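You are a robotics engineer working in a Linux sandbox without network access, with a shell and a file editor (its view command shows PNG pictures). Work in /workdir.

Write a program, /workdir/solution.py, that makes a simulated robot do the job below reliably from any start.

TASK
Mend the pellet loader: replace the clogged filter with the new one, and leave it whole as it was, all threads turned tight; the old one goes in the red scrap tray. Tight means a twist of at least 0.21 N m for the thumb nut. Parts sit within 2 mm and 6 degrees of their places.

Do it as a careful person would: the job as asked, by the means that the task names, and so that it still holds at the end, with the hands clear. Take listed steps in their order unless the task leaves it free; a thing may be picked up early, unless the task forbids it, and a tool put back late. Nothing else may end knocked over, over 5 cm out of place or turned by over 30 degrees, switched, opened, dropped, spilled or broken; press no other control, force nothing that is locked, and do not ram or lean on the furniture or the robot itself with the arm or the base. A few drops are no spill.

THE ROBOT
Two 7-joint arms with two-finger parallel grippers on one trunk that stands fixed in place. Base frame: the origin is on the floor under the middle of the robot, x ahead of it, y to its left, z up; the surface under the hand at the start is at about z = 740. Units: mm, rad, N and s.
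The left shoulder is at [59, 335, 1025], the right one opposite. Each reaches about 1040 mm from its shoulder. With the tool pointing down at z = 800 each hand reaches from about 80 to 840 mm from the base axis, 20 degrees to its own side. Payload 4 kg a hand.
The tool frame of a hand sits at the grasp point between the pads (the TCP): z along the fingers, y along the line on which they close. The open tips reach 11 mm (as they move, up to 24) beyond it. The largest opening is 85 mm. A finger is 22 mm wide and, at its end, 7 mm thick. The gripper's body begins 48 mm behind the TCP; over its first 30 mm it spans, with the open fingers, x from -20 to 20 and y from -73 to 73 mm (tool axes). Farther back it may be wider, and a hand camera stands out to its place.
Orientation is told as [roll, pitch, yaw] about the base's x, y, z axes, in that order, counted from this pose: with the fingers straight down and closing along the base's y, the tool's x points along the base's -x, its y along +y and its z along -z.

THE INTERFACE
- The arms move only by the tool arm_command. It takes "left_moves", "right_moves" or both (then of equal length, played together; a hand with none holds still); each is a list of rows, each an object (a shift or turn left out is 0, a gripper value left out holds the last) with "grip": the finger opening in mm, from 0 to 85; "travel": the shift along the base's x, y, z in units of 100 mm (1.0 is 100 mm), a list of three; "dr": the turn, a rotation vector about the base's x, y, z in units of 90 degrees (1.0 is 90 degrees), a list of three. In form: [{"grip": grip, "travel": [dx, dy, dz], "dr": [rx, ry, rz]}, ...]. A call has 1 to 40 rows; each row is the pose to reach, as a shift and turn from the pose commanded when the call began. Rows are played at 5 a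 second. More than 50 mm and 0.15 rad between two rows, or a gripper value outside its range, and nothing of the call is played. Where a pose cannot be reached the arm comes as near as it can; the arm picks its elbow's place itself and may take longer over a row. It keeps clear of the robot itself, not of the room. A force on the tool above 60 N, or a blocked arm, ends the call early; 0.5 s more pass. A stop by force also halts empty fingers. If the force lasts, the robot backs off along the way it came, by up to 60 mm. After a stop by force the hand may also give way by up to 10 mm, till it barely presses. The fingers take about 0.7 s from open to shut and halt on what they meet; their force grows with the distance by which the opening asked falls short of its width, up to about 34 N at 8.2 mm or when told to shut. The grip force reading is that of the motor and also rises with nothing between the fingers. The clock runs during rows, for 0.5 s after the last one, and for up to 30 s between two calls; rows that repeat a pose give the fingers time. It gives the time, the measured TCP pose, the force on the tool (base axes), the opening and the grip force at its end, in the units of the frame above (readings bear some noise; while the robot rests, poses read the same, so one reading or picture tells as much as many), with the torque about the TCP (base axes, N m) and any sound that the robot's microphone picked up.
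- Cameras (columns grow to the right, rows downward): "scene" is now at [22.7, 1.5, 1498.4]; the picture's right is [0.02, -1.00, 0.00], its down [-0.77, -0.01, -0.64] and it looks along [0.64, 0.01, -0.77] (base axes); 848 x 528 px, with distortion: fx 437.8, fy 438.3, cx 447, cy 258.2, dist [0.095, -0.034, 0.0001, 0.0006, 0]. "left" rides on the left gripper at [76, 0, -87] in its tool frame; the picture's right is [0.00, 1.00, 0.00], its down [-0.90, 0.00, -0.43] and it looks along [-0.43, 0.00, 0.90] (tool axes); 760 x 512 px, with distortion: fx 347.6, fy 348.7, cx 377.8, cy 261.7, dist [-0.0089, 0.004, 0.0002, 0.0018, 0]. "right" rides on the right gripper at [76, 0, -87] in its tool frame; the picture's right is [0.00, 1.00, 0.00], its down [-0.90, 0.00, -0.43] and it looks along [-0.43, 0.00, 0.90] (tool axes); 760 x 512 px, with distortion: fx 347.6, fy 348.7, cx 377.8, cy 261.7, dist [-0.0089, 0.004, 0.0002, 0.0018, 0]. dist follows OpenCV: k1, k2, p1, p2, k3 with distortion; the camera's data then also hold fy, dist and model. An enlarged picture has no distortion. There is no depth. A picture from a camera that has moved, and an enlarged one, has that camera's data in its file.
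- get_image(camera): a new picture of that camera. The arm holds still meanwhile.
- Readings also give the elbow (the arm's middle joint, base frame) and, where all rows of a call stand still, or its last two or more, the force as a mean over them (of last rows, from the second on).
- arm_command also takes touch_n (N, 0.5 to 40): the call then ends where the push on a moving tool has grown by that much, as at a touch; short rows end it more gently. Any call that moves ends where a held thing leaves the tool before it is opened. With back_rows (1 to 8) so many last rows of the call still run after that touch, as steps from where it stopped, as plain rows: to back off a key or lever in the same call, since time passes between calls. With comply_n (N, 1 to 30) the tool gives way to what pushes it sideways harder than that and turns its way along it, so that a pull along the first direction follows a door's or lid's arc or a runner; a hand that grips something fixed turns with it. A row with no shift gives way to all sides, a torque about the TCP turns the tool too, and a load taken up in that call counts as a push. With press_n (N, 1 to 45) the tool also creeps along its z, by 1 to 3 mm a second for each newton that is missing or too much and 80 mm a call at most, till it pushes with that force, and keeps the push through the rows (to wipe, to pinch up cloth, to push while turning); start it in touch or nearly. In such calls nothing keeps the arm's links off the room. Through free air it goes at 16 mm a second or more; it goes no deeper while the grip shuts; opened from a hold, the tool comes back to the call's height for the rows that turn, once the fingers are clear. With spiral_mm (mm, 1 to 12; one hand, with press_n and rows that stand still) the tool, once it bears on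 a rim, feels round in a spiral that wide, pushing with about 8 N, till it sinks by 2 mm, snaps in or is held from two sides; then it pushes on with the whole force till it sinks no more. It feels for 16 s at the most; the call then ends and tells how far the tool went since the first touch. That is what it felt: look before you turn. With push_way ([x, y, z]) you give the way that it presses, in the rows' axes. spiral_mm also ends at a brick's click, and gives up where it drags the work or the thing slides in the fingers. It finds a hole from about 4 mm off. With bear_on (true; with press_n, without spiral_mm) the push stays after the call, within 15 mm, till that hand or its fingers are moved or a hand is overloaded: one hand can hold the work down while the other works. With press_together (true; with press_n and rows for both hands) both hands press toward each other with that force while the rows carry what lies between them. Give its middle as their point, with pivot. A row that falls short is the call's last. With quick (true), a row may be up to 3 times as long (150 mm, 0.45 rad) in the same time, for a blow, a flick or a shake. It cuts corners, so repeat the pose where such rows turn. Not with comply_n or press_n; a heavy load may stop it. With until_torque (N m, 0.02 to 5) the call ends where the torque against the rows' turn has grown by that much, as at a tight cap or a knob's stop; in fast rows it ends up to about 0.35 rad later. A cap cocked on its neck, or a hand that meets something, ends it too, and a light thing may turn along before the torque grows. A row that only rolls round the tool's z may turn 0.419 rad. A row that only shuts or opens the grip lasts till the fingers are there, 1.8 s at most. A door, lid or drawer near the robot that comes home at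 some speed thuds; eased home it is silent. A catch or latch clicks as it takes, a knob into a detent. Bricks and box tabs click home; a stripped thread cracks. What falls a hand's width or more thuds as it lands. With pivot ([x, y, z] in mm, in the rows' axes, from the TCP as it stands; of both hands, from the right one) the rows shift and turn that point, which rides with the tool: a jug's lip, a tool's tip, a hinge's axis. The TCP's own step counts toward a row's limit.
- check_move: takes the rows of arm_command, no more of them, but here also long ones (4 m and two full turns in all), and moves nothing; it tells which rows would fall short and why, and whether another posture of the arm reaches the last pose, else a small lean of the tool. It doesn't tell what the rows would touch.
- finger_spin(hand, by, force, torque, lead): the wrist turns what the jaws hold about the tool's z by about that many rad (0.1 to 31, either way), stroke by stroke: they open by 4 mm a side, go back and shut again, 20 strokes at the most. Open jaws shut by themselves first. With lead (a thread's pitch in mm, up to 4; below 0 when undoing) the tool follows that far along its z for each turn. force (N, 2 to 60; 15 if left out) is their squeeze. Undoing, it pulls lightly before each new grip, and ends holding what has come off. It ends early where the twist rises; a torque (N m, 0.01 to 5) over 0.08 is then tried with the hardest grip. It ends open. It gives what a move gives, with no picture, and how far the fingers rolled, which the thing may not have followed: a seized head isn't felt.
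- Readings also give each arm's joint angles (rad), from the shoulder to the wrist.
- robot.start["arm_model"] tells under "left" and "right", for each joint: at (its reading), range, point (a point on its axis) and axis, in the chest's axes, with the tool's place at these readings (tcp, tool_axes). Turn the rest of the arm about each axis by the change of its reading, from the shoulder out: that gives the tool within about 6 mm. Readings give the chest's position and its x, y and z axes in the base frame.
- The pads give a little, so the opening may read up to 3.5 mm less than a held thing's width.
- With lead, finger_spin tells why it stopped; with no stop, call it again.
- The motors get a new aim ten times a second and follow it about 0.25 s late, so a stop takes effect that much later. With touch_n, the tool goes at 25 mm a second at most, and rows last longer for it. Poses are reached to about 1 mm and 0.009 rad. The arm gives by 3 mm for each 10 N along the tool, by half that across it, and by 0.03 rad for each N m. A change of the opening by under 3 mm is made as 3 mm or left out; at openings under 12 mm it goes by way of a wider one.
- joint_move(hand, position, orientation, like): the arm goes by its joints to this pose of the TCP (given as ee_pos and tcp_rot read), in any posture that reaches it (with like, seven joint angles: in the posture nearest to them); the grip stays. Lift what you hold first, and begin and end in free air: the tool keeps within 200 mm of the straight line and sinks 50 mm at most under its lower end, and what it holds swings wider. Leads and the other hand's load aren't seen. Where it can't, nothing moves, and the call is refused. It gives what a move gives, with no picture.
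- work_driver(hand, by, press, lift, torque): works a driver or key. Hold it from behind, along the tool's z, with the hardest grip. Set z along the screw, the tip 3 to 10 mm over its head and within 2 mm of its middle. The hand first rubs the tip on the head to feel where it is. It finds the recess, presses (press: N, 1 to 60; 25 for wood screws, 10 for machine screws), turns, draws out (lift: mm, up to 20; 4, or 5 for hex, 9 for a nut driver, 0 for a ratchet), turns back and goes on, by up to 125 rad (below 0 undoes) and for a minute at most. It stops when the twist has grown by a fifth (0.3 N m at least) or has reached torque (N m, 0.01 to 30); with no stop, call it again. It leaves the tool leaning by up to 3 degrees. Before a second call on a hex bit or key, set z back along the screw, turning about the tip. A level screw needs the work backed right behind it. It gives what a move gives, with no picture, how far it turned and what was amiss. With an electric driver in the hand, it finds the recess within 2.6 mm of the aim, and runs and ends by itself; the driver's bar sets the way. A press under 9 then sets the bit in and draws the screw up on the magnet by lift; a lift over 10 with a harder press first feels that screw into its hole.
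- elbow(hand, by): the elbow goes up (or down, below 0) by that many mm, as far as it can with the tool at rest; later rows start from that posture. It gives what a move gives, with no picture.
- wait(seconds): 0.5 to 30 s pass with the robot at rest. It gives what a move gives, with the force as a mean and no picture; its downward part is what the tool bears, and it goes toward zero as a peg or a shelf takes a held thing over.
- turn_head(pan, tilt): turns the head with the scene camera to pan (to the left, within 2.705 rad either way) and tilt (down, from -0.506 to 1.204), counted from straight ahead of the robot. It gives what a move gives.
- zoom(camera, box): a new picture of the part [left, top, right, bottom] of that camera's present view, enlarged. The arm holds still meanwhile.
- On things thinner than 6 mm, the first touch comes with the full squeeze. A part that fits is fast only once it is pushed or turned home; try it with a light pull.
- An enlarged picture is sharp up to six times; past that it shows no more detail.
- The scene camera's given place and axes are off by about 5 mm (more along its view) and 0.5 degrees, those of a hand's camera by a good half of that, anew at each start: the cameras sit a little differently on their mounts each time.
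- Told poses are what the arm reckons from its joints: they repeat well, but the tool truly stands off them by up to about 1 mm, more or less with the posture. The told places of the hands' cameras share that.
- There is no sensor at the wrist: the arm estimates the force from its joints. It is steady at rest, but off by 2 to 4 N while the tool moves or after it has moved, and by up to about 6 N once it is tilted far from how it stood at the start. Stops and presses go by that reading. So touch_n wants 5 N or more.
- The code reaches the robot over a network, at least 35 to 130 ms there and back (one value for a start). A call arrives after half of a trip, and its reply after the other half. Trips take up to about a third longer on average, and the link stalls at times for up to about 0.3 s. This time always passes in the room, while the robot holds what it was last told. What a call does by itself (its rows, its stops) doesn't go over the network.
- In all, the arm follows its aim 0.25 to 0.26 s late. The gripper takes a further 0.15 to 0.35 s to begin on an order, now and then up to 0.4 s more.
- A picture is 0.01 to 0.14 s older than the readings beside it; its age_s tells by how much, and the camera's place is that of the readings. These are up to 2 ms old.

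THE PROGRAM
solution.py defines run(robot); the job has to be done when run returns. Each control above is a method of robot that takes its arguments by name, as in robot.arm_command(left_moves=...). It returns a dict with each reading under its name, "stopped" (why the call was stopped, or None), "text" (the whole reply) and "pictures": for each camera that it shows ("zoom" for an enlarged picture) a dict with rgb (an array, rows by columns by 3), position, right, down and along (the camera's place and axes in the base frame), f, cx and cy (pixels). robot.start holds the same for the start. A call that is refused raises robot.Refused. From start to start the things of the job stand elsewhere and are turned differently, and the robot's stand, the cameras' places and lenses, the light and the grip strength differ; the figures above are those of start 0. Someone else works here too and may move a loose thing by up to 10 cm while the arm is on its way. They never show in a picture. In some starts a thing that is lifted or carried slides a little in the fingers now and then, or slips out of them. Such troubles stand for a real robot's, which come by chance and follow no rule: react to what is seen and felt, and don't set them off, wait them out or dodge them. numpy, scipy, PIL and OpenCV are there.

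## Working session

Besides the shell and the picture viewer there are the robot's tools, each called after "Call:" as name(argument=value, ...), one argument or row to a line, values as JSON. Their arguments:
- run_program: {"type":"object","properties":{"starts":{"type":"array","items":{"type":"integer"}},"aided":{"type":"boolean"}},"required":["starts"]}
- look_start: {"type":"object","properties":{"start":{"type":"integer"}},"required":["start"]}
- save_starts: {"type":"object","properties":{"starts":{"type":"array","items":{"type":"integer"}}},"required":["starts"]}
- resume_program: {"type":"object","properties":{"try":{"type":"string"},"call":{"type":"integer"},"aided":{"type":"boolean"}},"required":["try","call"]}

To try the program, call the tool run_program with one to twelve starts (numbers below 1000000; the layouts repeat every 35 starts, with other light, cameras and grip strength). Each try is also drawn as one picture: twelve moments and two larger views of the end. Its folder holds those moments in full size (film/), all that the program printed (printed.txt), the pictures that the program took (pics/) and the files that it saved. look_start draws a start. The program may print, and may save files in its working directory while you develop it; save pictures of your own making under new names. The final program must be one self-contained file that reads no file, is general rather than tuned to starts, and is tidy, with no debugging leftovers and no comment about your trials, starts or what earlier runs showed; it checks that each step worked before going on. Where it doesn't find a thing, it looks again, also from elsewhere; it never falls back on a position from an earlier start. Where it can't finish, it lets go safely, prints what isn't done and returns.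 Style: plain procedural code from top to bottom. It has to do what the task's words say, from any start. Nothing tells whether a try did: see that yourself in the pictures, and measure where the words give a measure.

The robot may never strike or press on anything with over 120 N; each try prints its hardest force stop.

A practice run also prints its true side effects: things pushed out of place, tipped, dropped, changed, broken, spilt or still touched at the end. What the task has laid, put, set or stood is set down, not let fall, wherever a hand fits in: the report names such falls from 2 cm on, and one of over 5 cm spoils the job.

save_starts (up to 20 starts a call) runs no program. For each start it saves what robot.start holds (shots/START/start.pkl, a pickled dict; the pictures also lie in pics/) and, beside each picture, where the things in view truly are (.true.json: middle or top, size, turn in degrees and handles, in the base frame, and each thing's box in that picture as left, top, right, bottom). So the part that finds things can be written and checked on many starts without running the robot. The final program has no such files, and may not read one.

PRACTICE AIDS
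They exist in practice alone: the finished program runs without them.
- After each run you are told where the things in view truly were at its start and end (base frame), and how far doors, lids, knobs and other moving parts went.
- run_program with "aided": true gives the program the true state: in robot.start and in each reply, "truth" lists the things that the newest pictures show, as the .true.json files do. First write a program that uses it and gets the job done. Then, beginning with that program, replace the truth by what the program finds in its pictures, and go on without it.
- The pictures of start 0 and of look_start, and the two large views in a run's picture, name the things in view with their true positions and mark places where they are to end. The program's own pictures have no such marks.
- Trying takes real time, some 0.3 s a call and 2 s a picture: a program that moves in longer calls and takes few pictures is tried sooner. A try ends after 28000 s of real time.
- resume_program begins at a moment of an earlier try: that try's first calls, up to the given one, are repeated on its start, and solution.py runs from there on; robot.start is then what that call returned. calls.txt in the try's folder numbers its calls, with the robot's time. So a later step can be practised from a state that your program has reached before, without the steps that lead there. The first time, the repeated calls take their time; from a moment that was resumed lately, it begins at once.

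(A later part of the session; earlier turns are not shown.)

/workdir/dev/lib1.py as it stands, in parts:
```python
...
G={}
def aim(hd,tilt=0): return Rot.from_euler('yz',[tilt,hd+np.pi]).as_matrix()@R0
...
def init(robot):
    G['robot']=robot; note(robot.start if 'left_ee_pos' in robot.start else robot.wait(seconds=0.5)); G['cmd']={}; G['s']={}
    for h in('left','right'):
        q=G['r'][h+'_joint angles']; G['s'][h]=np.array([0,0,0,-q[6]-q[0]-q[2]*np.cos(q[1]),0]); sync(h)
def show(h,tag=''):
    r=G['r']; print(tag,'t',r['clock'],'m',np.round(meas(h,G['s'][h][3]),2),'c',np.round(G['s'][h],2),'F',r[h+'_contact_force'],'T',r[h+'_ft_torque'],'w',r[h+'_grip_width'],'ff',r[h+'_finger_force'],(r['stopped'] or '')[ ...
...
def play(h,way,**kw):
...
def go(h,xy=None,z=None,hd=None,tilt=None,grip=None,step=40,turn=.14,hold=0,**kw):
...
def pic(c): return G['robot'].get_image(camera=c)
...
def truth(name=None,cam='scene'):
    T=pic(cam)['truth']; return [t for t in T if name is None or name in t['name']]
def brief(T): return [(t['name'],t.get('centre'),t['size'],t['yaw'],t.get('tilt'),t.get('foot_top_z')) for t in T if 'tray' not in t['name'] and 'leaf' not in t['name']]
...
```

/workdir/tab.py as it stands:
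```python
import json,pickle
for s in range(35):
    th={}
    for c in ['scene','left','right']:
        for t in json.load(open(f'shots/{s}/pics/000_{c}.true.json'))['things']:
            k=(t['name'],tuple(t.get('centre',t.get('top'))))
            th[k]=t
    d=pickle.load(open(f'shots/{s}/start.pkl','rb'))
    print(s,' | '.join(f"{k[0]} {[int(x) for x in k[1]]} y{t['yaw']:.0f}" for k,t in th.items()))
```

```bash
cd /workdir && python3 tab.py; cat shots/0/pics/000_scene.true.json | head -c 3000; ls runs/011_start0 runs/011_start0/pics; cat runs/011_start0/printed.txt | cut -c1-250
```

```text
0 new filter [484, 52, 776] y12 | housing lid [673, 150, 851] y-90 | thumb nut [740, 150, 834] y-90 | thumb nut [620, 219, 834] y-90 | thumb nut [620, 81, 834] y-90 | red scrap tray [700, -180, 744] y-90
1 new filter [510, 71, 776] y-97 | housing lid [723, 150, 851] y-90 | thumb nut [790, 150, 834] y-90 | thumb nut [670, 219, 834] y-90 | thumb nut [670, 81, 834] y-90 | red scrap tray [750, -180, 744] y-90 | scrap tray [750, -180, 757] y-90
2 new filter [543, -178, 776] y30 | housing lid [673, 0, 851] y-90 | thumb nut [740, 0, 834] y-90 | thumb nut [620, 70, 834] y-90 | thumb nut [620, -69, 834] y-90 | red scrap tray [668, -236, 744] y-88 | scrap tray [668, -236, 757] y-88
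3 new filter [599, -100, 776] y-6 | housing lid [673, 100, 851] y-90 | thumb nut [740, 100, 834] y-90 | thumb nut [620, 169, 834] y-90 | thumb nut [620, 31, 834] y-90 | red scrap tray [700, -230, 744] y-90
4 new filter [506, 96, 776] y-25 | housing lid [673, 0, 851] y-90 | thumb nut [740, 0, 834] y-90 | thumb nut [620, 70, 834] y-90 | thumb nut [620, -69, 834] y-90 | red scrap tray [728, -163, 744] y-166
5 new filter [681, 316, 776] y-44 | housing lid [723, 150, 851] y-90 | thumb nut [790, 150, 834] y-90 | thumb nut [670, 220, 834] y-90 | thumb nut [670, 81, 834] y-90 | red scrap tray [638, -54, 744] y-10 | scrap tray [638, -54, 757] y-10
6 new filter [692, 46, 776] y135 | housing lid [673, 200, 851] y-90 | thumb nut [740, 200, 834] y-90 | thumb nut [620, 270, 834] y-90 | thumb nut [620, 131, 834] y-90 | red scrap tray [700, -130, 744] y-90
7 new filter [576, -176, 776] y-130 | housing lid [673, 0, 851] y-90 | thumb nut [740, 0, 834] y-90 | thumb nut [620, 70, 834] y-90 | thumb nut [620, -69, 834] y-90 | red scrap tray [700, -330, 744] y-90
8 new filter [555, 8, 776] y-176 | housing lid [673, 100, 851] y-90 | thumb nut [740, 100, 834] y-90 | thumb nut [620, 169, 834] y-90 | thumb nut [620, 31, 834] y-90 | red scrap tray [606, -183, 744] y5 | scrap tray [606, -183, 757] y5
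9 new filter [568, 157, 776] y-133 | housing lid [723, 150, 851] y-90 | thumb nut [790, 150, 834] y-90 | thumb nut [670, 219, 834] y-90 | thumb nut [670, 81, 834] y-90 | red scrap tray [573, -109, 744] y-118 | scrap tray [573, -109, 757] y-118
10 new filter [566, 119, 776] y-61 | housing lid [723, 150, 851] y-90 | thumb nut [790, 150, 834] y-90 | thumb nut [670, 219, 834] y-90 | thumb nut [670, 81, 834] y-90 | red scrap tray [750, -180, 744] y-90
11 new filter [747, -46, 776] y175 | housing lid [673, 100, 851] y-90 | thumb nut [740, 100, 834] y-90 | thumb nut [620, 169, 834] y-90 | thumb nut [620, 31, 834] y-90 | red scrap tray [618, -165, 744] y100 | scrap tray [618, -165, 757] y100
12 new filter [582, 196, 776] y74 | housing lid [723, 150, 851] y-90 | thumb nut [790, 150, 834] y-90 | thumb nut [670, 219, 834] y-90 | thumb nut [670, 81, 834] y-90 | red scrap tray [750, -180, 744] y-90
13 new filter [696, -62, 776] y-112 | housing lid [673, 100, 851] y-90 | thumb nut [740, 100, 834] y-90 | thumb nut [620, 170, 834] y-90 | thumb nut [620, 31, 834] y-90 | red scrap tray [700, -230, 744] y-90 | scrap tray [700, -230, 757] y-90
14 new filter [714, -60, 776] y164 | housing lid [673, 100, 851] y-90 | thumb nut [740, 100, 834] y-90 | thumb nut [620, 170, 834] y-90 | thumb nut [620, 31, 834] y-90 | red scrap tray [700, -230, 744] y-90
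15 new filter [607, -86, 776] y168 | housing lid [673, 100, 851] y-90 | thumb nut [740, 100, 834] y-90 | thumb nut [620, 169, 834] y-90 | thumb nut [620, 31, 834] y-90 | red scrap tray [700, -230, 744] y-90
16 new filter [514, 40, 776] y3 | housing lid [673, 0, 851] y-90 | thumb nut [740, 0, 834] y-90 | thumb nut [620, 70, 834] y-90 | thumb nut [620, -69, 834] y-90 | red scrap tray [559, -279, 744] y24 | scrap tray [559, -279, 757] y24
17 new filter [576, -106, 776] y153 | housing lid [673, 100, 851] y-90 | thumb nut [740, 100, 834] y-90 | thumb nut [620, 169, 834] y-90 | thumb nut [620, 31, 834] y-90 | red scrap tray [729, -81, 744] y34 | scrap tray [729, -81, 757] y34
18 new filter [529, 30, 776] y-172 | housing lid [673, 150, 851] y-90 | thumb nut [740, 150, 834] y-90 | thumb nut [620, 219, 834] y-90 | thumb nut [620, 81, 834] y-90 | red scrap tray [700, -180, 744] y-90 | scrap tray [700, -180, 757] y-90
19 new filter [541, -29, 776] y180 | housing lid [673, 0, 851] y-90 | thumb nut [740, 0, 834] y-90 | thumb nut [620, 70, 834] y-90 | thumb nut [620, -69, 834] y-90 | red scrap tray [638, -268, 744] y-106 | scrap tray [638, -268, 757] y-106
20 new filter [700, -66, 776] y18 | housing lid [673, 100, 851] y-90 | thumb nut [740, 100, 834] y-90 | thumb nut [620, 169, 834] y-90 | thumb nut [620, 31, 834] y-90 | red scrap tray [700, -230, 744] y-90
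21 new filter [479, 11, 776] y-70 | housing lid [673, 200, 851] y-90 | thumb nut [740, 200, 834] y-90 | thumb nut [620, 269, 834] y-90 | thumb nut [620, 131, 834] y-90 | red scrap tray [700, -130, 744] y-90 | scrap tray [700, -130, 757] y-90
22 new filter [817, 80, 776] y-29 | housing lid [673, 150, 851] y-90 | thumb nut [740, 150, 834] y-90 | thumb nut [620, 219, 834] y-90 | thumb nut [620, 81, 834] y-90 | red scrap tray [552, -113, 744] y-20 | scrap tray [552, -113, 757] y-20
23 new filter [608, 221, 776] y-174 | housing lid [723, 150, 851] y-90 | thumb nut [790, 150, 834] y-90 | thumb nut [670, 220, 834] y-90 | thumb nut [670, 81, 834] y-90 | red scrap tray [750, -180, 744] y-90
24 new filter [490, -61, 776] y42 | housing lid [673, 0, 851] y-90 | thumb nut [740, 0, 834] y-90 | thumb nut [620, 70, 834] y-90 | thumb nut [620, -69, 834] y-90 | red scrap tray [631, -215, 744] y-89 | scrap tray [631, -215, 757] y-89
25 new filter [543, 204, 776] y-73 | housing lid [673, 200, 851] y-90 | thumb nut [740, 200, 834] y-90 | thumb nut [620, 270, 834] y-90 | thumb nut [620, 131, 834] y-90 | red scrap tray [623, -48, 744] y-19 | scrap tray [623, -48, 757] y-19
26 new filter [458, -93, 776] y57 | housing lid [673, 100, 851] y-90 | thumb nut [740, 100, 834] y-90 | thumb nut [620, 170, 834] y-90 | thumb nut [620, 31, 834] y-90 | red scrap tray [700, -230, 744] y-90 | scrap tray [700, -230, 757] y-90
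27 new filter [538, -168, 776] y-172 | housing lid [673, 100, 851] y-90 | thumb nut [740, 100, 834] y-90 | thumb nut [620, 170, 834] y-90 | thumb nut [620, 31, 834] y-90 | red scrap tray [700, -230, 744] y-90
28 new filter [565, 51, 776] y130 | housing lid [723, 100, 851] y-90 | thumb nut [790, 100, 834] y-90 | thumb nut [670, 169, 834] y-90 | thumb nut [670, 31, 834] y-90 | red scrap tray [750, -230, 744] y-90
29 new filter [513, 27, 776] y106 | housing lid [673, 0, 851] y-90 | thumb nut [740, 0, 834] y-90 | thumb nut [620, 70, 834] y-90 | thumb nut [620, -69, 834] y-90 | red scrap tray [643, -193, 744] y140 | scrap tray [643, -193, 757] y140
30 new filter [822, 139, 776] y108 | housing lid [673, 150, 851] y-90 | thumb nut [740, 150, 834] y-90 | thumb nut [620, 220, 834] y-90 | thumb nut [620, 81, 834] y-90 | red scrap tray [700, -180, 744] y-90
31 new filter [556, -79, 776] y56 | housing lid [723, 150, 851] y-90 | thumb nut [790, 150, 834] y-90 | thumb nut [670, 219, 834] y-90 | thumb nut [670, 81, 834] y-90 | red scrap tray [750, -180, 744] y-90
32 new filter [732, 97, 776] y-85 | housing lid [673, 0, 851] y-90 | thumb nut [740, 0, 834] y-90 | thumb nut [620, 69, 834] y-90 | thumb nut [620, -69, 834] y-90 | red scrap tray [531, -134, 744] y-174 | scrap tray [531, -134, 757] y-174
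33 new filter [549, 128, 776] y-52 | housing lid [673, 0, 851] y-90 | thumb nut [740, 0, 834] y-90 | thumb nut [620, 70, 834] y-90 | thumb nut [620, -69, 834] y-90 | red scrap tray [700, -330, 744] y-90
34 new filter [572, 129, 776] y105 | housing lid [723, 150, 851] y-90 | thumb nut [790, 150, 834] y-90 | thumb nut [670, 219, 834] y-90 | thumb nut [670, 81, 834] y-90 | red scrap tray [657, -73, 744] y35
{"time_s": 0.0, "things": [{"name": "new filter", "centre": [484.0, 52.0, 776.0], "size": [56.0, 56.0, 72.0], "yaw": 12.0, "tilt": 0, "foot_top_z": [740.0, 812.0], "box": [415, 291, 445, 336]}, {"name": "housing lid", "centre": [673.0, 150.0, 851.0], "size": [174.0, 162.0, 63.0], "yaw": -90.0, "tilt": 0, "foot_top_z": [820.0, 883.0], "box": [344, 203, 427, 256]}, {"name": "thumb nut", "centre": [740.0, 150.0, 834.0], "size": [30.0, 30.0, 18.0], "yaw": -90.0, "tilt": 0, "foot_top_z": [825.0, 843.0], "box": [383, 194, 397, 207]}, {"name": "thumb nut", "centre": [620.0, 219.0, 834.0], "size": [30.0, 30.0, 18.0], "yaw": -90.0, "tilt": 0, "foot_top_z": [825.0, 843.0], "box": [343, 233, 358, 247]}, {"name": "thumb nut", "centre": [620.0, 81.0, 834.0], "size": [30.0, 30.0, 18.0], "yaw": -90.0, "tilt": 0, "foot_top_z": [825.0, 843.0], "box": [411, 234, 425, 248]}, {"name": "red scrap tray", "top": [700.0, -180.0, 744.0], "size": [144.0, 114.0], "yaw": -90.0}]}runs/011_start0:
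calls.txt
film
film.png
pics
printed.txt
solution.py

runs/011_start0/pics:
226_scene.json
226_scene.png
233_right.json
233_right.png
234_zoom.json
234_zoom.png
259_right.json
259_right.png
260_zoom.json
260_zoom.png
286_right.json
286_right.png
287_zoom.json
287_zoom.png
309_scene.json
309_scene.png
315_right.json
315_right.png
316_zoom.json
316_zoom.png
336_scene.json
336_scene.png
338_scene.json
338_scene.png
340_scene.json
340_scene.png
342_scene.json
342_scene.png
349_scene.json
349_scene.png
352_scene.json
352_scene.png
354_scene.json
354_scene.png
356_scene.json
356_scene.png
358_scene.json
358_scene.png
362_scene.json
362_scene.png
364_scene.json
364_scene.png
366_scene.json
366_scene.png
368_scene.json
368_scene.png
370_scene.json
370_scene.png
372_scene.json
372_scene.png
374_scene.json
374_scene.png
376_scene.json
376_scene.png
378_scene.json
378_scene.png
380_scene.json
380_scene.png
382_scene.json
382_scene.png
384_scene.json
384_scene.png
386_scene.json
386_scene.png
388_scene.json
388_scene.png
390_scene.json
390_scene.png
392_scene.json
392_scene.png
394_scene.json
394_scene.png
396_scene.json
396_scene.png
398_scene.json
398_scene.png
400_scene.json
400_scene.png
402_scene.json
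402_scene.png
404_scene.json
404_scene.png
406_scene.json
406_scene.png
408_scene.json
408_scene.png
410_scene.json
410_scene.png
412_scene.json
412_scene.png
 t 412.5 m [540.47 -59.74 900.23   1.4    1.2 ] c [540.  -60.  900.    1.4   1.2] F [-0.8, -4.6, 3.8] T [0.31, -0.07, -0.23] w 85.1 ff 0.1  
filter (6, 0, 0) t 427.2 m [666.35 150.05 815.2    0.    -0.  ] c [666.  150.  815.2   0.    0. ] F [-2.0, -0.4, -0.9] T [0.01, -0.35, 0.04] w 54.4 ff 32.5 stopped in row 20 (left hand): the force on the tool changed by as much as was asked; the  
filter (0, 4, 0) t 434.5 m [659.87 154.11 817.5    0.     0.  ] c [660.  154.  817.5   0.    0. ] F [-2.1, -0.6, 0.6] T [0.2, -0.31, -0.03] w 54.4 ff 33.6 stopped in row 20 (left hand): the force on the tool changed by as much as was asked; the  
filter (-3, 0, 0) t 442.0 m [657.45 149.99 817.6    0.     0.  ] c [657.  150.  817.6   0.    0. ] F [-1.5, 0.2, -1.1] T [0.07, -0.29, 0.1] w 54.4 ff 33.0 stopped in row 20 (left hand): the force on the tool changed by as much as was asked; the  
filter (2, 0, 0) t 450.0 m [662.32 149.4  805.2    0.     0.  ] c [662.  150.  805.2   0.    0. ] F [-0.2, -0.5, 0.7] T [0.08, -0.29, 0.04] w 54.4 ff 33.1 stopped in row 21 (left hand): the force on the tool changed by as much as was asked; the  
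filter t 457.6 m [661.53 149.65 804.7    0.     0.01] c [660. 150. 800.   0.   0.] F [-1.0, 0.4, 7.3] T [-0.08, -0.48, 0.1] w 54.4 ff 33.2  
cover (6, 0, 0) t 474.1 m [666.62 149.95 841.4    0.     0.  ] c [666.  150.  841.4   0.    0. ] F [-0.6, -0.3, -0.1] T [0.05, -0.09, 0.02] w 22.1 ff 33.7 stopped in row 7 (left hand): the force on the tool changed by as much as was asked; the c 
cover (0, 4, 0) t 477.8 m [659.53 154.05 841.4    0.    -0.  ] c [660.  154.  841.4   0.    0. ] F [-2.1, 0.5, 0.1] T [0.0, -0.21, 0.06] w 22.1 ff 33.6 stopped in row 7 (left hand): the force on the tool changed by as much as was asked; the c 
cover (-3, 0, 0) t 481.6 m [658.72 149.65 833.7    0.     0.  ] c [657. 150. 829.   0.   0.] F [0.6, -0.4, 5.7] T [0.19, -0.16, 0.07] w 22.1 ff 33.6  
cover (2, 0, 0) t 485.6 m [661.51 149.88 833.6    0.    -0.  ] c [662. 150. 829.   0.   0.] F [-3.1, -0.2, 7.0] T [0.19, -0.05, 0.13] w 22.1 ff 34.1  
cover t 489.6 m [659.91 149.48 833.5    0.    -0.  ] c [660. 150. 830.   0.   0.] F [-3.1, 1.0, 4.9] T [-0.11, -0.19, 0.11] w 22.1 ff 34.2  
lid (4, 0, 0) t 507.4 m [664.1 149.6 881.8   0.    0. ] c [664.  150.  881.8   0.    0. ] F [-2.8, -0.7, -1.2] T [0.14, -0.28, 0.03] w 33.9 ff 33.9 stopped in row 10 (left hand): the force on the tool changed by as much as was asked; the  
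lid (0, 3, 0) t 512.4 m [664.9  152.58 877.1    0.     0.02] c [660.  153.  877.1   0.    0. ] F [-1.7, 0.2, -5.4] T [-0.12, -0.75, 0.03] w 33.9 ff 34.0 stopped in row 12 (left hand): the force on the tool changed by as much as was asked; the  
lid (-2, 0, 0) t 517.4 m [662.01 150.03 881.6    0.     0.01] c [658.  150.  881.6   0.    0. ] F [-1.3, -0.2, -1.8] T [0.23, -0.09, 0.06] w 33.9 ff 33.6 stopped in row 10 (left hand): the force on the tool changed by as much as was asked; the  
lid (0, 0, 0.04) t 522.1 m [663.64 149.71 881.4    0.04   0.01] c [660.   150.   881.4    0.04   0.  ] F [-2.7, -0.2, -2.9] T [0.09, -0.39, -0.03] w 33.9 ff 33.9 stopped in row 11 (left hand): the force on the tool changed by as much as was asked; th
lid (0, 0, 0.02) t 526.7 m [664.24 149.73 881.4    0.02   0.01] c [660.   150.   881.4    0.02   0.  ] F [-3.2, 0.3, -0.7] T [0.13, -0.3, 0.07] w 33.9 ff 34.1 stopped in row 10 (left hand): the force on the tool changed by as much as was asked; the  
lid t 531.4 m [664.01 149.53 881.5    0.01   0.01] c [660.  150.  881.5   0.    0. ] F [-3.3, -0.4, -2.1] T [0.08, -0.5, 0.1] w 33.9 ff 33.5 stopped in row 10 (left hand): the force on the tool changed by as much as was asked; the  
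[('new filter', [660.0, 150.0, 790.0], [56.0, 56.0, 72.0], 15.0, 0, [754.0, 826.0]), ('filter cover', [659.0, 151.0, 833.0], [56.0, 56.0, 30.0], -90.0, 0, [818.0, 847.0]), ('housing lid', [678.0, 150.0, 867.0], [174.0, 162.0, 63.0], -92.0, 0, [835.0,
nut (4, 0, 0) t 548.4 m [627.71 219.18 840.1    0.01   0.01] c [624.  219.3 840.1   0.    0. ] F [-3.6, 0.3, 1.4] T [0.01, -0.36, 0.15] w 0.0 ff 27.3 stopped in row 5 (left hand): the force on the tool changed by as much as was asked; the c 
nut (0, 3, 0) t 551.6 m [623.61 221.78 840.     0.01   0.01] c [620.  222.3 840.    0.    0. ] F [-2.6, 1.6, 0.4] T [-0.22, -0.32, 0.06] w 0.0 ff 27.6 stopped in row 5 (left hand): the force on the tool changed by as much as was asked; the c 
nut (-2, 0, 0) t 554.9 m [621.61 218.68 840.3    0.01   0.01] c [618.  219.3 840.3   0.    0. ] F [-1.5, -0.1, 0.3] T [0.08, -0.11, 0.07] w 0.0 ff 27.1 stopped in row 5 (left hand): the force on the tool changed by as much as was asked; the c 
nut (1, 0, 0) t 558.0 m [625.01 218.68 840.4    0.01   0.01] c [621.  219.3 840.4   0.    0. ] F [-2.8, 1.2, 0.0] T [-0.12, -0.33, 0.03] w 0.0 ff 27.4 stopped in row 5 (left hand): the force on the tool changed by as much as was asked; the c 
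nut (0, 0, 0) t 561.1 m [623.81 218.78 840.2    0.01   0.01] c [620.  219.3 840.2   0.    0. ] F [-3.0, -0.2, 0.9] T [0.1, -0.37, 0.07] w 0.0 ff 27.9 stopped in row 5 (left hand): the force on the tool changed by as much as was asked; the c 
on t 571.6 m [623.46 219.38 840.1    2.3    0.  ] c [620.  219.3 830.    2.3   0. ] F [-6.5, 0.6, 16.7] T [-0.13, -0.09, -0.03] w 0.0 ff 24.2  
[]
in t 573.4 m [627.57 215.76 840.2    0.7    0.01] c [620.  219.3 830.    0.7   0. ] F [1.9, -1.9, 13.1] T [-0.15, -0.1, -0.01] w 0.0 ff 25.0  
[]
in t 575.2 m [622.79 215.2  840.2   -0.9    0.01] c [620.  219.3 830.   -0.9   0. ] F [-7.2, -1.2, 14.3] T [0.0, -0.24, 0.12] w 0.0 ff 27.1  
[]
in t 577.5 m [623.36 217.23 835.    -2.49   0.01] c [620.  219.3 830.   -2.5   0. ] F [-4.4, -0.5, 5.9] T [0.08, -0.48, 0.01] w 0.0 ff 27.3  
[]
pull t 578.4 m [623.29 218.46 839.8   -2.5    0.01] c [620.  219.3 840.   -2.5   0. ] F [-2.7, -0.1, -1.2] T [-0.01, -0.46, 0.01] w 0.0 ff 27.9  
in t 589.5 m [624.32 218.38 835.3   -0.06   0.01] c [624.32 218.38 835.3   -0.06   0.01] F [-3.6, 0.5, -1.2] T [-0.17, -0.45, 0.0] w 0.0 ff 27.5 stopped in row 7 (left hand): the held thing left the tool; the commanded pose is now the  
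[]
roll t 595.8 m [623.42 217.88 828.2   -0.06   0.01] c [624.32 218.38 828.    -0.06   0.01] F [-3.3, 0.2, 0.1] T [-0.11, -0.42, 0.03] w 34.9 ff 0.0  
[]
roll t 600.7 m [623.82 217.78 828.1   -0.06   0.01] c [624.32 218.38 828.    -0.06   0.01] F [-3.6, -0.6, 0.3] T [0.16, -0.52, 0.04] w 34.9 ff 0.0  
[]
roll t 605.6 m [623.84 217.68 827.6   -0.06   0.01] c [624.32 218.38 828.    -0.06   0.01] F [-1.3, -0.4, -0.6] T [0.08, -0.14, 0.02] w 34.9 ff 0.1  
[]
roll t 610.5 m [623.22 217.88 827.9   -0.06   0.01] c [624.32 218.38 828.    -0.06   0.01] F [-2.7, -0.2, 0.3] T [0.06, -0.33, 0.07] w 34.9 ff 0.0  
[]
grip t 614.1 m [620.98 216.29 826.8    2.     0.01] c [624.32 218.38 827.     2.     0.01] F [-7.4, -1.7, 0.4] T [0.02, -0.14, 0.02] w 7.7 ff 33.8  
tight t 616.4 m [620.33 214.86 826.5    1.62   0.01] c [620.33 214.86 826.5    1.62   0.01] F [-3.3, 0.4, -0.7] T [-0.04, -0.34, -0.22] w 7.7 ff 33.7 stopped in row 5 (left hand): the torque grew by the amount asked; the commanded pose is n 
[]
more t 617.3 m [620.23 214.86 826.5    1.59   0.01] c [620.33 214.86 826.5    1.57   0.01] F [-2.3, -0.6, -1.5] T [0.09, -0.14, 0.21] w 7.7 ff 33.5  
[]
more t 618.2 m [620.09 214.72 826.5    1.54   0.01] c [620.33 214.86 826.5    1.52   0.01] F [-2.8, -1.5, -2.3] T [0.24, -0.33, 0.22] w 7.7 ff 33.8  
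[]
more t 619.1 m [620.01 214.57 826.5    1.48   0.01] c [620.33 214.86 826.5    1.47   0.01] F [-5.0, -2.4, -1.2] T [0.24, -0.35, 0.28] w 7.7 ff 33.4  
[]
more t 620.0 m [619.73 214.41 826.7    1.43   0.01] c [620.33 214.86 826.5    1.42   0.01] F [-5.0, -0.1, -0.6] T [0.02, -0.33, 0.22] w 7.7 ff 34.0  
[]
more t 620.9 m [619.52 214.39 826.7    1.38   0.01] c [620.33 214.86 826.5    1.37   0.01] F [-6.2, -0.8, 0.8] T [0.08, -0.4, 0.12] w 7.7 ff 33.6  
[]
more t 621.8 m [619.32 214.29 826.7    1.33   0.01] c [620.33 214.86 826.5    1.32   0.01] F [-6.0, -1.3, -0.9] T [-0.02, -0.51, 0.23] w 7.0 ff 34.0  
[]
more t 622.6 m [619.33 214.47 826.8    1.28   0.  ] c [620.33 214.86 826.5    1.27   0.01] F [-4.5, -1.9, -1.7] T [0.02, -0.2, 0.32] w 7.0 ff 33.8  
[]
more t 623.5 m [619.23 214.66 826.8    1.24   0.  ] c [620.33 214.86 826.5    1.22   0.01] F [-6.6, -2.2, -1.8] T [0.09, -0.29, 0.35] w 7.7 ff 33.7  
[]
more t 624.4 m [618.99 214.57 826.8    1.18   0.  ] c [620.33 214.86 826.5    1.17   0.01] F [-7.1, -1.2, -0.3] T [-0.01, -0.34, 0.3] w 7.7 ff 33.4  
[]
more t 625.3 m [618.32 214.42 826.5    1.13   0.01] c [620.33 214.86 826.5    1.12   0.01] F [-6.4, -1.9, 0.3] T [0.09, -0.2, 0.33] w 7.7 ff 34.6  
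[]
more t 626.2 m [618.11 214.38 826.5    1.09   0.  ] c [620.33 214.86 826.5    1.07   0.01] F [-6.4, -1.2, 1.5] T [0.04, -0.25, 0.37] w 7.7 ff 33.8  
[]
more t 627.1 m [617.97 214.48 826.5    1.03   0.01] c [620.33 214.86 826.5    1.02   0.01] F [-7.9, -1.3, 1.2] T [0.1, -0.29, 0.39] w 7.7 ff 33.3  
[]
more t 628.0 m [618.11 214.5  826.7    0.98   0.  ] c [620.33 214.86 826.5    0.97   0.01] F [-9.3, -1.3, 2.9] T [0.03, -0.15, 0.39] w 7.7 ff 33.6  
[]
more t 628.9 m [617.83 214.46 826.7    0.94   0.01] c [620.33 214.86 826.5    0.92   0.01] F [-9.2, 0.3, 1.3] T [0.06, -0.15, 0.38] w 7.7 ff 33.8  
[]
more t 629.9 m [617.42 214.45 826.8    0.88   0.01] c [620.33 214.86 826.5    0.87   0.01] F [-9.9, -0.2, 1.0] T [0.07, -0.32, 0.35] w 7.7 ff 34.1  
[]
more t 630.8 m [617.24 214.54 826.8    0.83   0.  ] c [620.33 214.86 826.5    0.82   0.01] F [-10.9, -0.5, 2.8] T [0.21, -0.14, 0.31] w 7.0 ff 33.9  
[]
more t 631.7 m [617.05 214.62 826.8    0.79   0.01] c [620.33 214.86 826.5    0.77   0.01] F [-11.4, -2.1, 1.9] T [0.4, -0.33, 0.36] w 7.0 ff 33.5  
[]
more t 632.6 m [616.84 214.74 826.8    0.74   0.  ] c [620.33 214.86 826.5    0.72   0.01] F [-10.5, -2.1, 1.9] T [0.29, -0.2, 0.36] w 7.0 ff 33.4  
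[]
more t 633.5 m [616.66 215.12 826.6    0.69   0.  ] c [620.33 214.86 826.5    0.67   0.01] F [-10.7, -0.6, 3.1] T [0.2, -0.19, 0.32] w 7.7 ff 33.8  
[]
more t 634.4 m [616.65 215.48 826.6    0.64   0.  ] c [620.33 214.86 826.5    0.62   0.01] F [-11.2, -0.1, 1.7] T [0.15, -0.31, 0.35] w 7.7 ff 34.1  
[]
more t 635.3 m [616.52 215.49 826.8    0.59  -0.  ] c [620.33 214.86 826.5    0.57   0.01] F [-10.9, 1.1, 1.6] T [0.25, -0.2, 0.27] w 7.7 ff 33.8  
[]
more t 636.1 m [616.55 215.74 826.8    0.54   0.  ] c [620.33 214.86 826.5    0.52   0.01] F [-10.3, 0.2, 1.9] T [0.19, -0.18, 0.35] w 7.7 ff 33.6  
[]
more t 637.0 m [616.56 215.97 826.8    0.49  -0.  ] c [620.33 214.86 826.5    0.47   0.01] F [-10.3, 0.8, 2.1] T [0.19, -0.21, 0.35] w 7.7 ff 33.4  
[]
more t 637.9 m [616.73 216.36 826.5    0.43  -0.  ] c [620.33 214.86 826.5    0.42   0.01] F [-11.1, 0.7, 2.5] T [0.17, -0.36, 0.33] w 7.7 ff 34.1  
[]
more t 638.8 m [616.85 216.49 826.5    0.38  -0.  ] c [620.33 214.86 826.5    0.37   0.01] F [-11.3, 0.8, 1.8] T [0.35, -0.37, 0.21] w 7.7 ff 33.6  
[]
open t 640.7 m [616.75 216.59 826.5    0.38  -0.  ] c [620.33 214.86 826.5    0.37   0.01] F [-3.3, -1.0, -0.2] T [0.19, -0.49, 0.05] w 45.1 ff 0.1  
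```

View /workdir/start0/pics/000_scene.png

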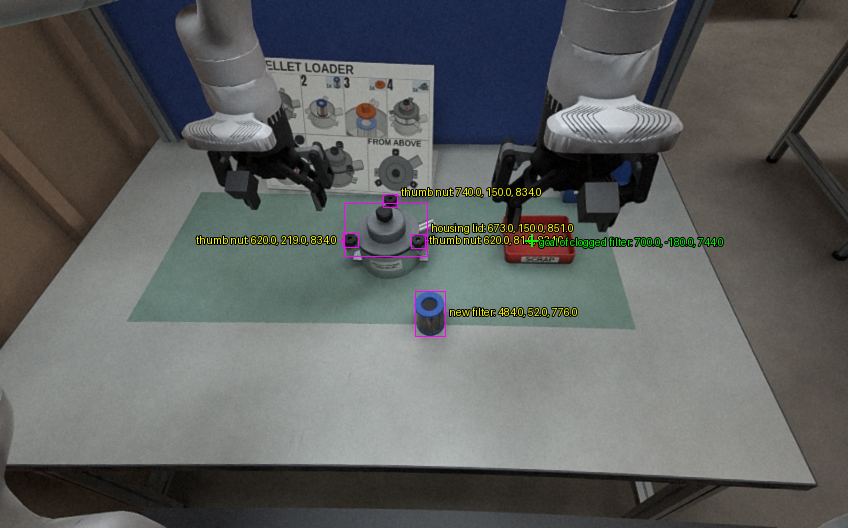

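View /workdir/start0/pics/000_left.png

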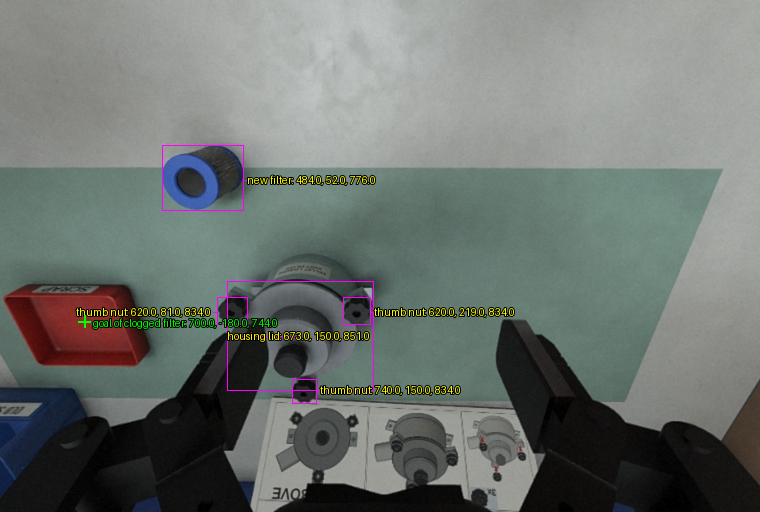

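```bash
cd /workdir && cat > dev/e5.py <<'EOF'
def run(robot):
    init(robot); h='left'; s=np.array([620.,219.3])
    T=[t for t in truth('nut') if t['centre'][2]<760]; print(brief(T))
    go(h,z=900); go(h,T[0]['centre'][:2],hd=0,tilt=0,grip=45); pic(h); go(h,z=790); pic(h); go(h,z=746,step=20); pic(h); go(h,grip=0); show(h,'held'); pic(h); go(h,z=900); pic(h)
    def nut(): return [(t['centre'],t['yaw'],t['tilt']) for t in truth('nut') if np.linalg.norm(t['centre'][:2]-s)<30]
    go(h,s,848); pic(h)
    for o in [(4,0),(0,3),(-2.2,0),(0,-1.5),(1,0),(0,0)]:
        go(h,s+o,846); go(h,z=835,step=4); show(h,'try %s'%(o,)); go(h,z=846)
    go(h,s,848,2.3,turn=.4); go(h,z=834,step=4); show(h,'on'); print(nut())
    for k in range(3):
        go(h,hd=2.3-1.6*(k+1),turn=.4); show(h,'in'); print(nut())
    go(h,z=843); show(h,'pull'); go(h,z=837); go(h,grip=40); go(h,hd=2.3,turn=.4); go(h,grip=0); go(h,z=834,hd=-0.2,turn=.4); show(h,'in'); print(nut())
    go(h,grip=40); go(h,z=829,grip=35); s0=G['s'][h].copy(); R=aim(s0[3]); pic(h)
    for k in range(5):
        play(h,[(s0+[*(R[:,0]*a-R[:,1]*b),0,0],None) for a,b in((10,9.5),(-10,9.5),(-10,-9.5),(10,-9.5))*5]+[(s0,None)]); show(h,'roll'); print(nut()); pic(h)
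    go(h,z=831,hd=2,grip=40,turn=.4); go(h,grip=0); show(h,'grip')
    go(h,hd=-2,turn=.1,until_torque=0.15); show(h,'tight'); print(nut())
    for k in range(14):
        go(h,hd=G['s'][h][3]-.06); show(h,'more'); print(nut())
    go(h,grip=45); show(h,'open'); go(h,z=900)
EOF
cat dev/lib1.py dev/e5.py > solution.py; tail -5 runs/007_start0/calls.txt | cut -c1-200
```

```text
56 220.1 s arm_command
57 221.5 s arm_command
58 223.3 s arm_command
59 225.5 s arm_command
60 227.1 s arm_command
```

Call:
resume_program(
  try="007_start0",
  call=60,
  aided=true,
)

```text
start 0: the program ran to its end; ended at 325 s after 100 calls; force stops 0; side effects: none; picture: runs/012_start0/film.png
truly, at the start (base frame, mm): new filter middle [484.0, 52.0, 776.0], turned 12.0 degrees; housing lid middle [673.0, 150.0, 851.0], turned -90.0 degrees; thumb nut middle [740.0, 150.0, 834.0], turned -90.0 degrees; thumb nut middle [620.0, 219.0, 834.0], turned -90.0 degrees; thumb nut middle [620.0, 81.0, 834.0], turned -90.0 degrees; red scrap tray top [700.0, -180.0, 744.0], turned -90.0 degrees
truly, at the end (base frame, mm): new filter middle [484.0, 52.0, 776.0], turned 12.0 degrees; housing lid middle [673.0, 150.0, 851.0], turned -90.0 degrees; thumb nut middle [740.0, 150.0, 834.0], turned -90.0 degrees; thumb nut middle [630.0, 284.0, 749.0], turned 122.0 degrees; thumb nut middle [500.0, 353.0, 749.0], turned 122.0 degrees; red scrap tray top [700.0, -180.0, 744.0], turned -90.0 degrees; loader leaflet middle [958.0, 273.0, 873.0], turned -93.0 degrees; scrap tray middle [700.0, -180.0, 757.0], turned -90.0 degrees
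 219.19 829.7    1.97  -0.  ] c [619.79 219.19 829.7    1.97  -0.  ] F [-3.0, -0.5, -0.8] T [0.08, -0.18, -0.14] w 7.7 ff 33.6 stopped in row 2 (left hand): the torque grew by the amount asked; the commanded pose is n 
[]
more t 310.8 m [619.98 219.12 829.7    1.93  -0.  ] c [619.79 219.19 829.7    1.91  -0.  ] F [-1.7, -0.6, -0.5] T [0.04, -0.23, 0.36] w 7.7 ff 33.3  
[]
more t 311.6 m [619.98 219.2  829.7    1.87  -0.  ] c [619.79 219.19 829.7    1.85  -0.  ] F [-2.5, -0.8, -0.8] T [0.06, -0.34, 0.3] w 7.0 ff 33.9  
[]
more t 312.5 m [619.96 219.44 829.7    1.8   -0.  ] c [619.79 219.19 829.7    1.79  -0.  ] F [-3.0, 0.5, -0.3] T [-0.1, -0.64, 0.33] w 7.0 ff 33.5  
[]
more t 313.4 m [620.06 219.55 829.7    1.75  -0.  ] c [619.79 219.19 829.7    1.73  -0.  ] F [-2.9, 0.1, -0.6] T [-0.04, -0.47, 0.34] w 7.7 ff 33.9  
[]
more t 314.3 m [620.15 219.69 829.7    1.69  -0.  ] c [619.79 219.19 829.7    1.67  -0.  ] F [-3.5, 1.2, 0.1] T [-0.14, -0.57, 0.32] w 7.7 ff 33.7  
[]
more t 315.2 m [620.25 219.8  829.6    1.62   0.  ] c [619.79 219.19 829.7    1.61  -0.  ] F [-1.7, -0.5, -0.6] T [0.13, -0.26, 0.31] w 7.7 ff 33.8  
[]
more t 316.1 m [620.35 219.73 829.6    1.56  -0.01] c [619.79 219.19 829.7    1.55  -0.  ] F [-1.6, 1.7, -1.0] T [-0.11, -0.21, 0.22] w 7.7 ff 33.7  
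[]
more t 317.0 m [620.49 219.68 829.6    1.5   -0.01] c [619.79 219.19 829.7    1.49  -0.  ] F [1.1, 0.7, -0.7] T [-0.08, -0.18, 0.2] w 7.7 ff 34.6  
[]
more t 317.9 m [620.56 219.87 829.6    1.45  -0.  ] c [619.79 219.19 829.7    1.43  -0.  ] F [2.2, 1.5, -1.1] T [-0.09, -0.19, 0.27] w 7.7 ff 34.3  
[]
more t 318.8 m [620.74 219.84 829.6    1.39  -0.  ] c [619.79 219.19 829.7    1.37  -0.  ] F [1.1, 0.9, -1.2] T [0.12, -0.34, 0.26] w 7.7 ff 34.3  
[]
more t 319.6 m [620.78 219.73 829.6    1.33   0.  ] c [619.79 219.19 829.7    1.31  -0.  ] F [0.5, 2.1, -1.2] T [-0.04, -0.27, 0.25] w 7.0 ff 33.8  
[]
more t 320.5 m [620.91 220.04 829.6    1.27  -0.  ] c [619.79 219.19 829.7    1.25  -0.  ] F [0.1, 0.6, -1.4] T [-0.05, -0.35, 0.29] w 7.0 ff 33.9  
[]
more t 321.4 m [621.01 220.16 829.6    1.21   0.  ] c [619.79 219.19 829.7    1.19  -0.  ] F [1.5, 1.7, -0.8] T [-0.01, -0.31, 0.32] w 7.7 ff 33.7  
[]
more t 322.3 m [621.11 220.1  829.7    1.15   0.  ] c [619.79 219.19 829.7    1.13  -0.  ] F [1.5, 1.7, -1.4] T [0.02, -0.36, 0.28] w 7.7 ff 33.8  
[]
open t 323.6 m [619.69 219.77 829.9    1.14  -0.  ] c [619.79 219.19 829.7    1.13  -0.  ] F [-2.1, 0.2, -1.7] T [-0.01, -0.3, 0.04] w 45.1 ff 0.0
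```

```bash
cd /workdir && head -40 runs/012_start0/printed.txt | cut -c1-230; ls runs/012_start0/pics | grep left.png
```

```text
[('thumb nut', [559.0, 352.0, 749.0], [30.0, 30.0, 18.0], 123.0, 0, [740.0, 758.0]), ('thumb nut', [500.0, 353.0, 749.0], [30.0, 30.0, 18.0], 122.0, 0, [740.0, 758.0])]
held t 234.1 m [559.13 352.05 745.3    0.    -0.  ] c [559. 352. 746.   0.   0.] F [-2.0, -0.4, -0.6] T [0.05, -0.4, 0.06] w 0.0 ff 25.4  
try (4, 0) t 240.8 m [623.95 218.65 835.3    0.    -0.  ] c [624.  219.3 835.    0.    0. ] F [-2.1, -0.5, 0.5] T [0.06, -0.35, 0.09] w 0.0 ff 25.3  
try (0, 3) t 243.5 m [620.13 221.55 835.4    0.    -0.  ] c [620.  222.3 835.    0.    0. ] F [-1.8, -0.8, 0.0] T [0.1, -0.24, -0.07] w 0.0 ff 25.0  
try (-2.2, 0) t 246.3 m [618.15 219.15 835.4    0.    -0.  ] c [617.8 219.3 835.    0.    0. ] F [-2.9, 0.6, 2.4] T [0.06, -0.42, 0.07] w 0.0 ff 25.6  
try (0, -1.5) t 249.1 m [620.53 217.75 835.2    0.    -0.  ] c [620.  217.8 835.    0.    0. ] F [-1.8, -0.1, -0.5] T [0.06, -0.25, 0.09] w 0.0 ff 25.9  
try (1, 0) t 251.8 m [620.93 219.05 835.3    0.    -0.  ] c [621.  219.3 835.    0.    0. ] F [-2.5, -0.4, 1.0] T [0.02, -0.3, 0.06] w 0.0 ff 25.6  
try (0, 0) t 254.6 m [619.85 218.85 835.1    0.    -0.  ] c [620.  219.3 835.    0.    0. ] F [-2.0, -0.8, 3.0] T [0.25, -0.24, -0.03] w 0.0 ff 25.3  
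on t 259.5 m [620.2  218.46 835.2    2.3   -0.  ] c [620.  219.3 834.    2.3   0. ] F [-2.6, -2.2, 3.3] T [0.14, -0.32, 0.12] w 0.0 ff 25.2  
[]
in t 261.3 m [620.97 219.56 835.3    0.7    0.  ] c [620.  219.3 834.    0.7   0. ] F [-2.4, 1.4, 5.0] T [0.04, -0.25, 0.01] w 0.0 ff 26.0  
[]
in t 263.1 m [620.4  218.4  835.2   -0.91   0.  ] c [620.  219.3 834.   -0.9   0. ] F [-4.2, -1.0, 3.0] T [0.11, -0.26, 0.0] w 0.0 ff 24.8  
[]
in t 265.5 m [620.33 218.9  835.2   -2.5    0.  ] c [620.  219.3 834.   -2.5   0. ] F [-2.5, -1.1, 1.3] T [0.12, -0.38, 0.07] w 0.0 ff 25.7  
[]
pull t 266.4 m [620.24 219.36 842.7   -2.5   -0.  ] c [620.  219.3 843.   -2.5   0. ] F [-1.4, -0.5, -0.6] T [0.11, -0.23, 0.02] w 0.0 ff 25.4  
in t 276.9 m [621.42 219.48 835.4   -0.2    0.  ] c [620.  219.3 834.   -0.2   0. ] F [-2.3, -0.2, 2.1] T [0.02, -0.4, -0.01] w 0.0 ff 27.3  
[]
roll t 284.5 m [620.27 218.43 828.3   -0.2   -0.  ] c [620.  219.3 829.   -0.2   0. ] F [-1.5, 0.5, 0.6] T [-0.08, -0.27, 0.04] w 34.9 ff 0.1  
[]
roll t 289.5 m [619.77 218.43 828.1   -0.2   -0.  ] c [620.  219.3 829.   -0.2   0. ] F [-2.7, -1.9, -1.8] T [0.3, -0.46, 0.11] w 34.9 ff 0.1  
[]
roll t 294.5 m [620.27 218.73 828.5   -0.2   -0.  ] c [620.  219.3 829.   -0.2   0. ] F [-1.9, 0.2, 0.3] T [-0.05, -0.33, 0.1] w 34.9 ff 0.1  
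[]
roll t 299.5 m [620.07 218.93 828.6   -0.2   -0.  ] c [620.  219.3 829.   -0.2   0. ] F [-1.4, 0.3, -0.5] T [0.07, -0.21, -0.01] w 34.9 ff 0.0  
[]
roll t 304.5 m [620.17 219.33 828.2   -0.2   -0.  ] c [620.  219.3 829.   -0.2   0. ] F [-3.7, 0.2, 0.2] T [-0.08, -0.61, 0.1] w 34.9 ff 0.0  
[]
grip t 309.0 m [619.75 219.39 829.7    2.    -0.  ] c [620.  219.3 831.    2.    0. ] F [-3.4, -2.0, -1.0] T [0.23, -0.28, 0.21] w 7.7 ff 34.1  
tight t 309.9 m [619.79 219.19 829.7    1.97  -0.  ] c [619.79 219.19 829.7    1.97  -0.  ] F [-3.0, -0.5, -0.8] T [0.08, -0.18, -0.14] w 7.7 ff 33.6 stopped in row 2 (left hand): the torque grew by the amount asked; the commanded
[]
more t 310.8 m [619.98 219.12 829.7    1.93  -0.  ] c [619.79 219.19 829.7    1.91  -0.  ] F [-1.7, -0.6, -0.5] T [0.04, -0.23, 0.36] w 7.7 ff 33.3  
[]
more t 311.6 m [619.98 219.2  829.7    1.87  -0.  ] c [619.79 219.19 829.7    1.85  -0.  ] F [-2.5, -0.8, -0.8] T [0.06, -0.34, 0.3] w 7.0 ff 33.9  
[]
more t 312.5 m [619.96 219.44 829.7    1.8   -0.  ] c [619.79 219.19 829.7    1.79  -0.  ] F [-3.0, 0.5, -0.3] T [-0.1, -0.64, 0.33] w 7.0 ff 33.5  
[]
more t 313.4 m [620.06 219.55 829.7    1.75  -0.  ] c [619.79 219.19 829.7    1.73  -0.  ] F [-2.9, 0.1, -0.6] T [-0.04, -0.47, 0.34] w 7.7 ff 33.9  
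[]
091_left.png
093_left.png
095_left.png
097_left.png
099_left.png
101_left.png
140_left.png
143_left.png
146_left.png
149_left.png
152_left.png
155_left.png
```

View /workdir/runs/012_start0/film.png

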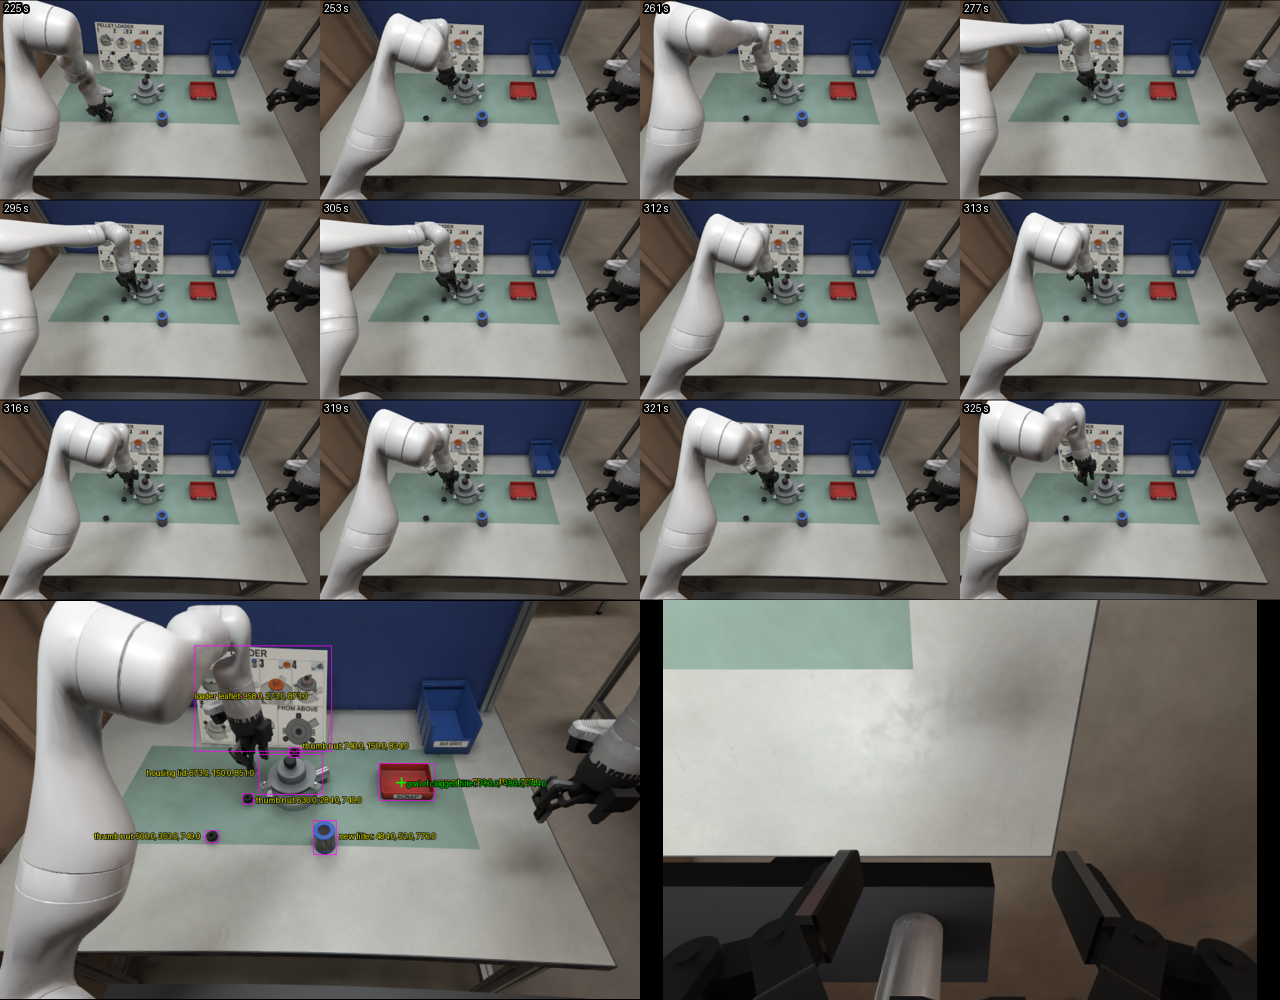

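```bash
cd /workdir && python3 - <<'EOF'
s=open('dev/e5.py').read()
s=s.replace("pic(h); go(h,z=790); pic(h); go(h,z=746,step=20)","pic(h); go(h,z=790); T=[t for t in truth('nut',h)+truth('nut') if t['centre'][2]<760]; print(brief(T)); go(h,[500,353]); pic(h); go(h,z=746,step=20)")
s=s.replace("show(h,'held');","show(h,'held'); assert G['r']['left_grip_width']>20;")
open('dev/e5.py','w').write(s)
EOF
cat dev/lib1.py dev/e5.py > solution.py
```

```text
(no output)
```

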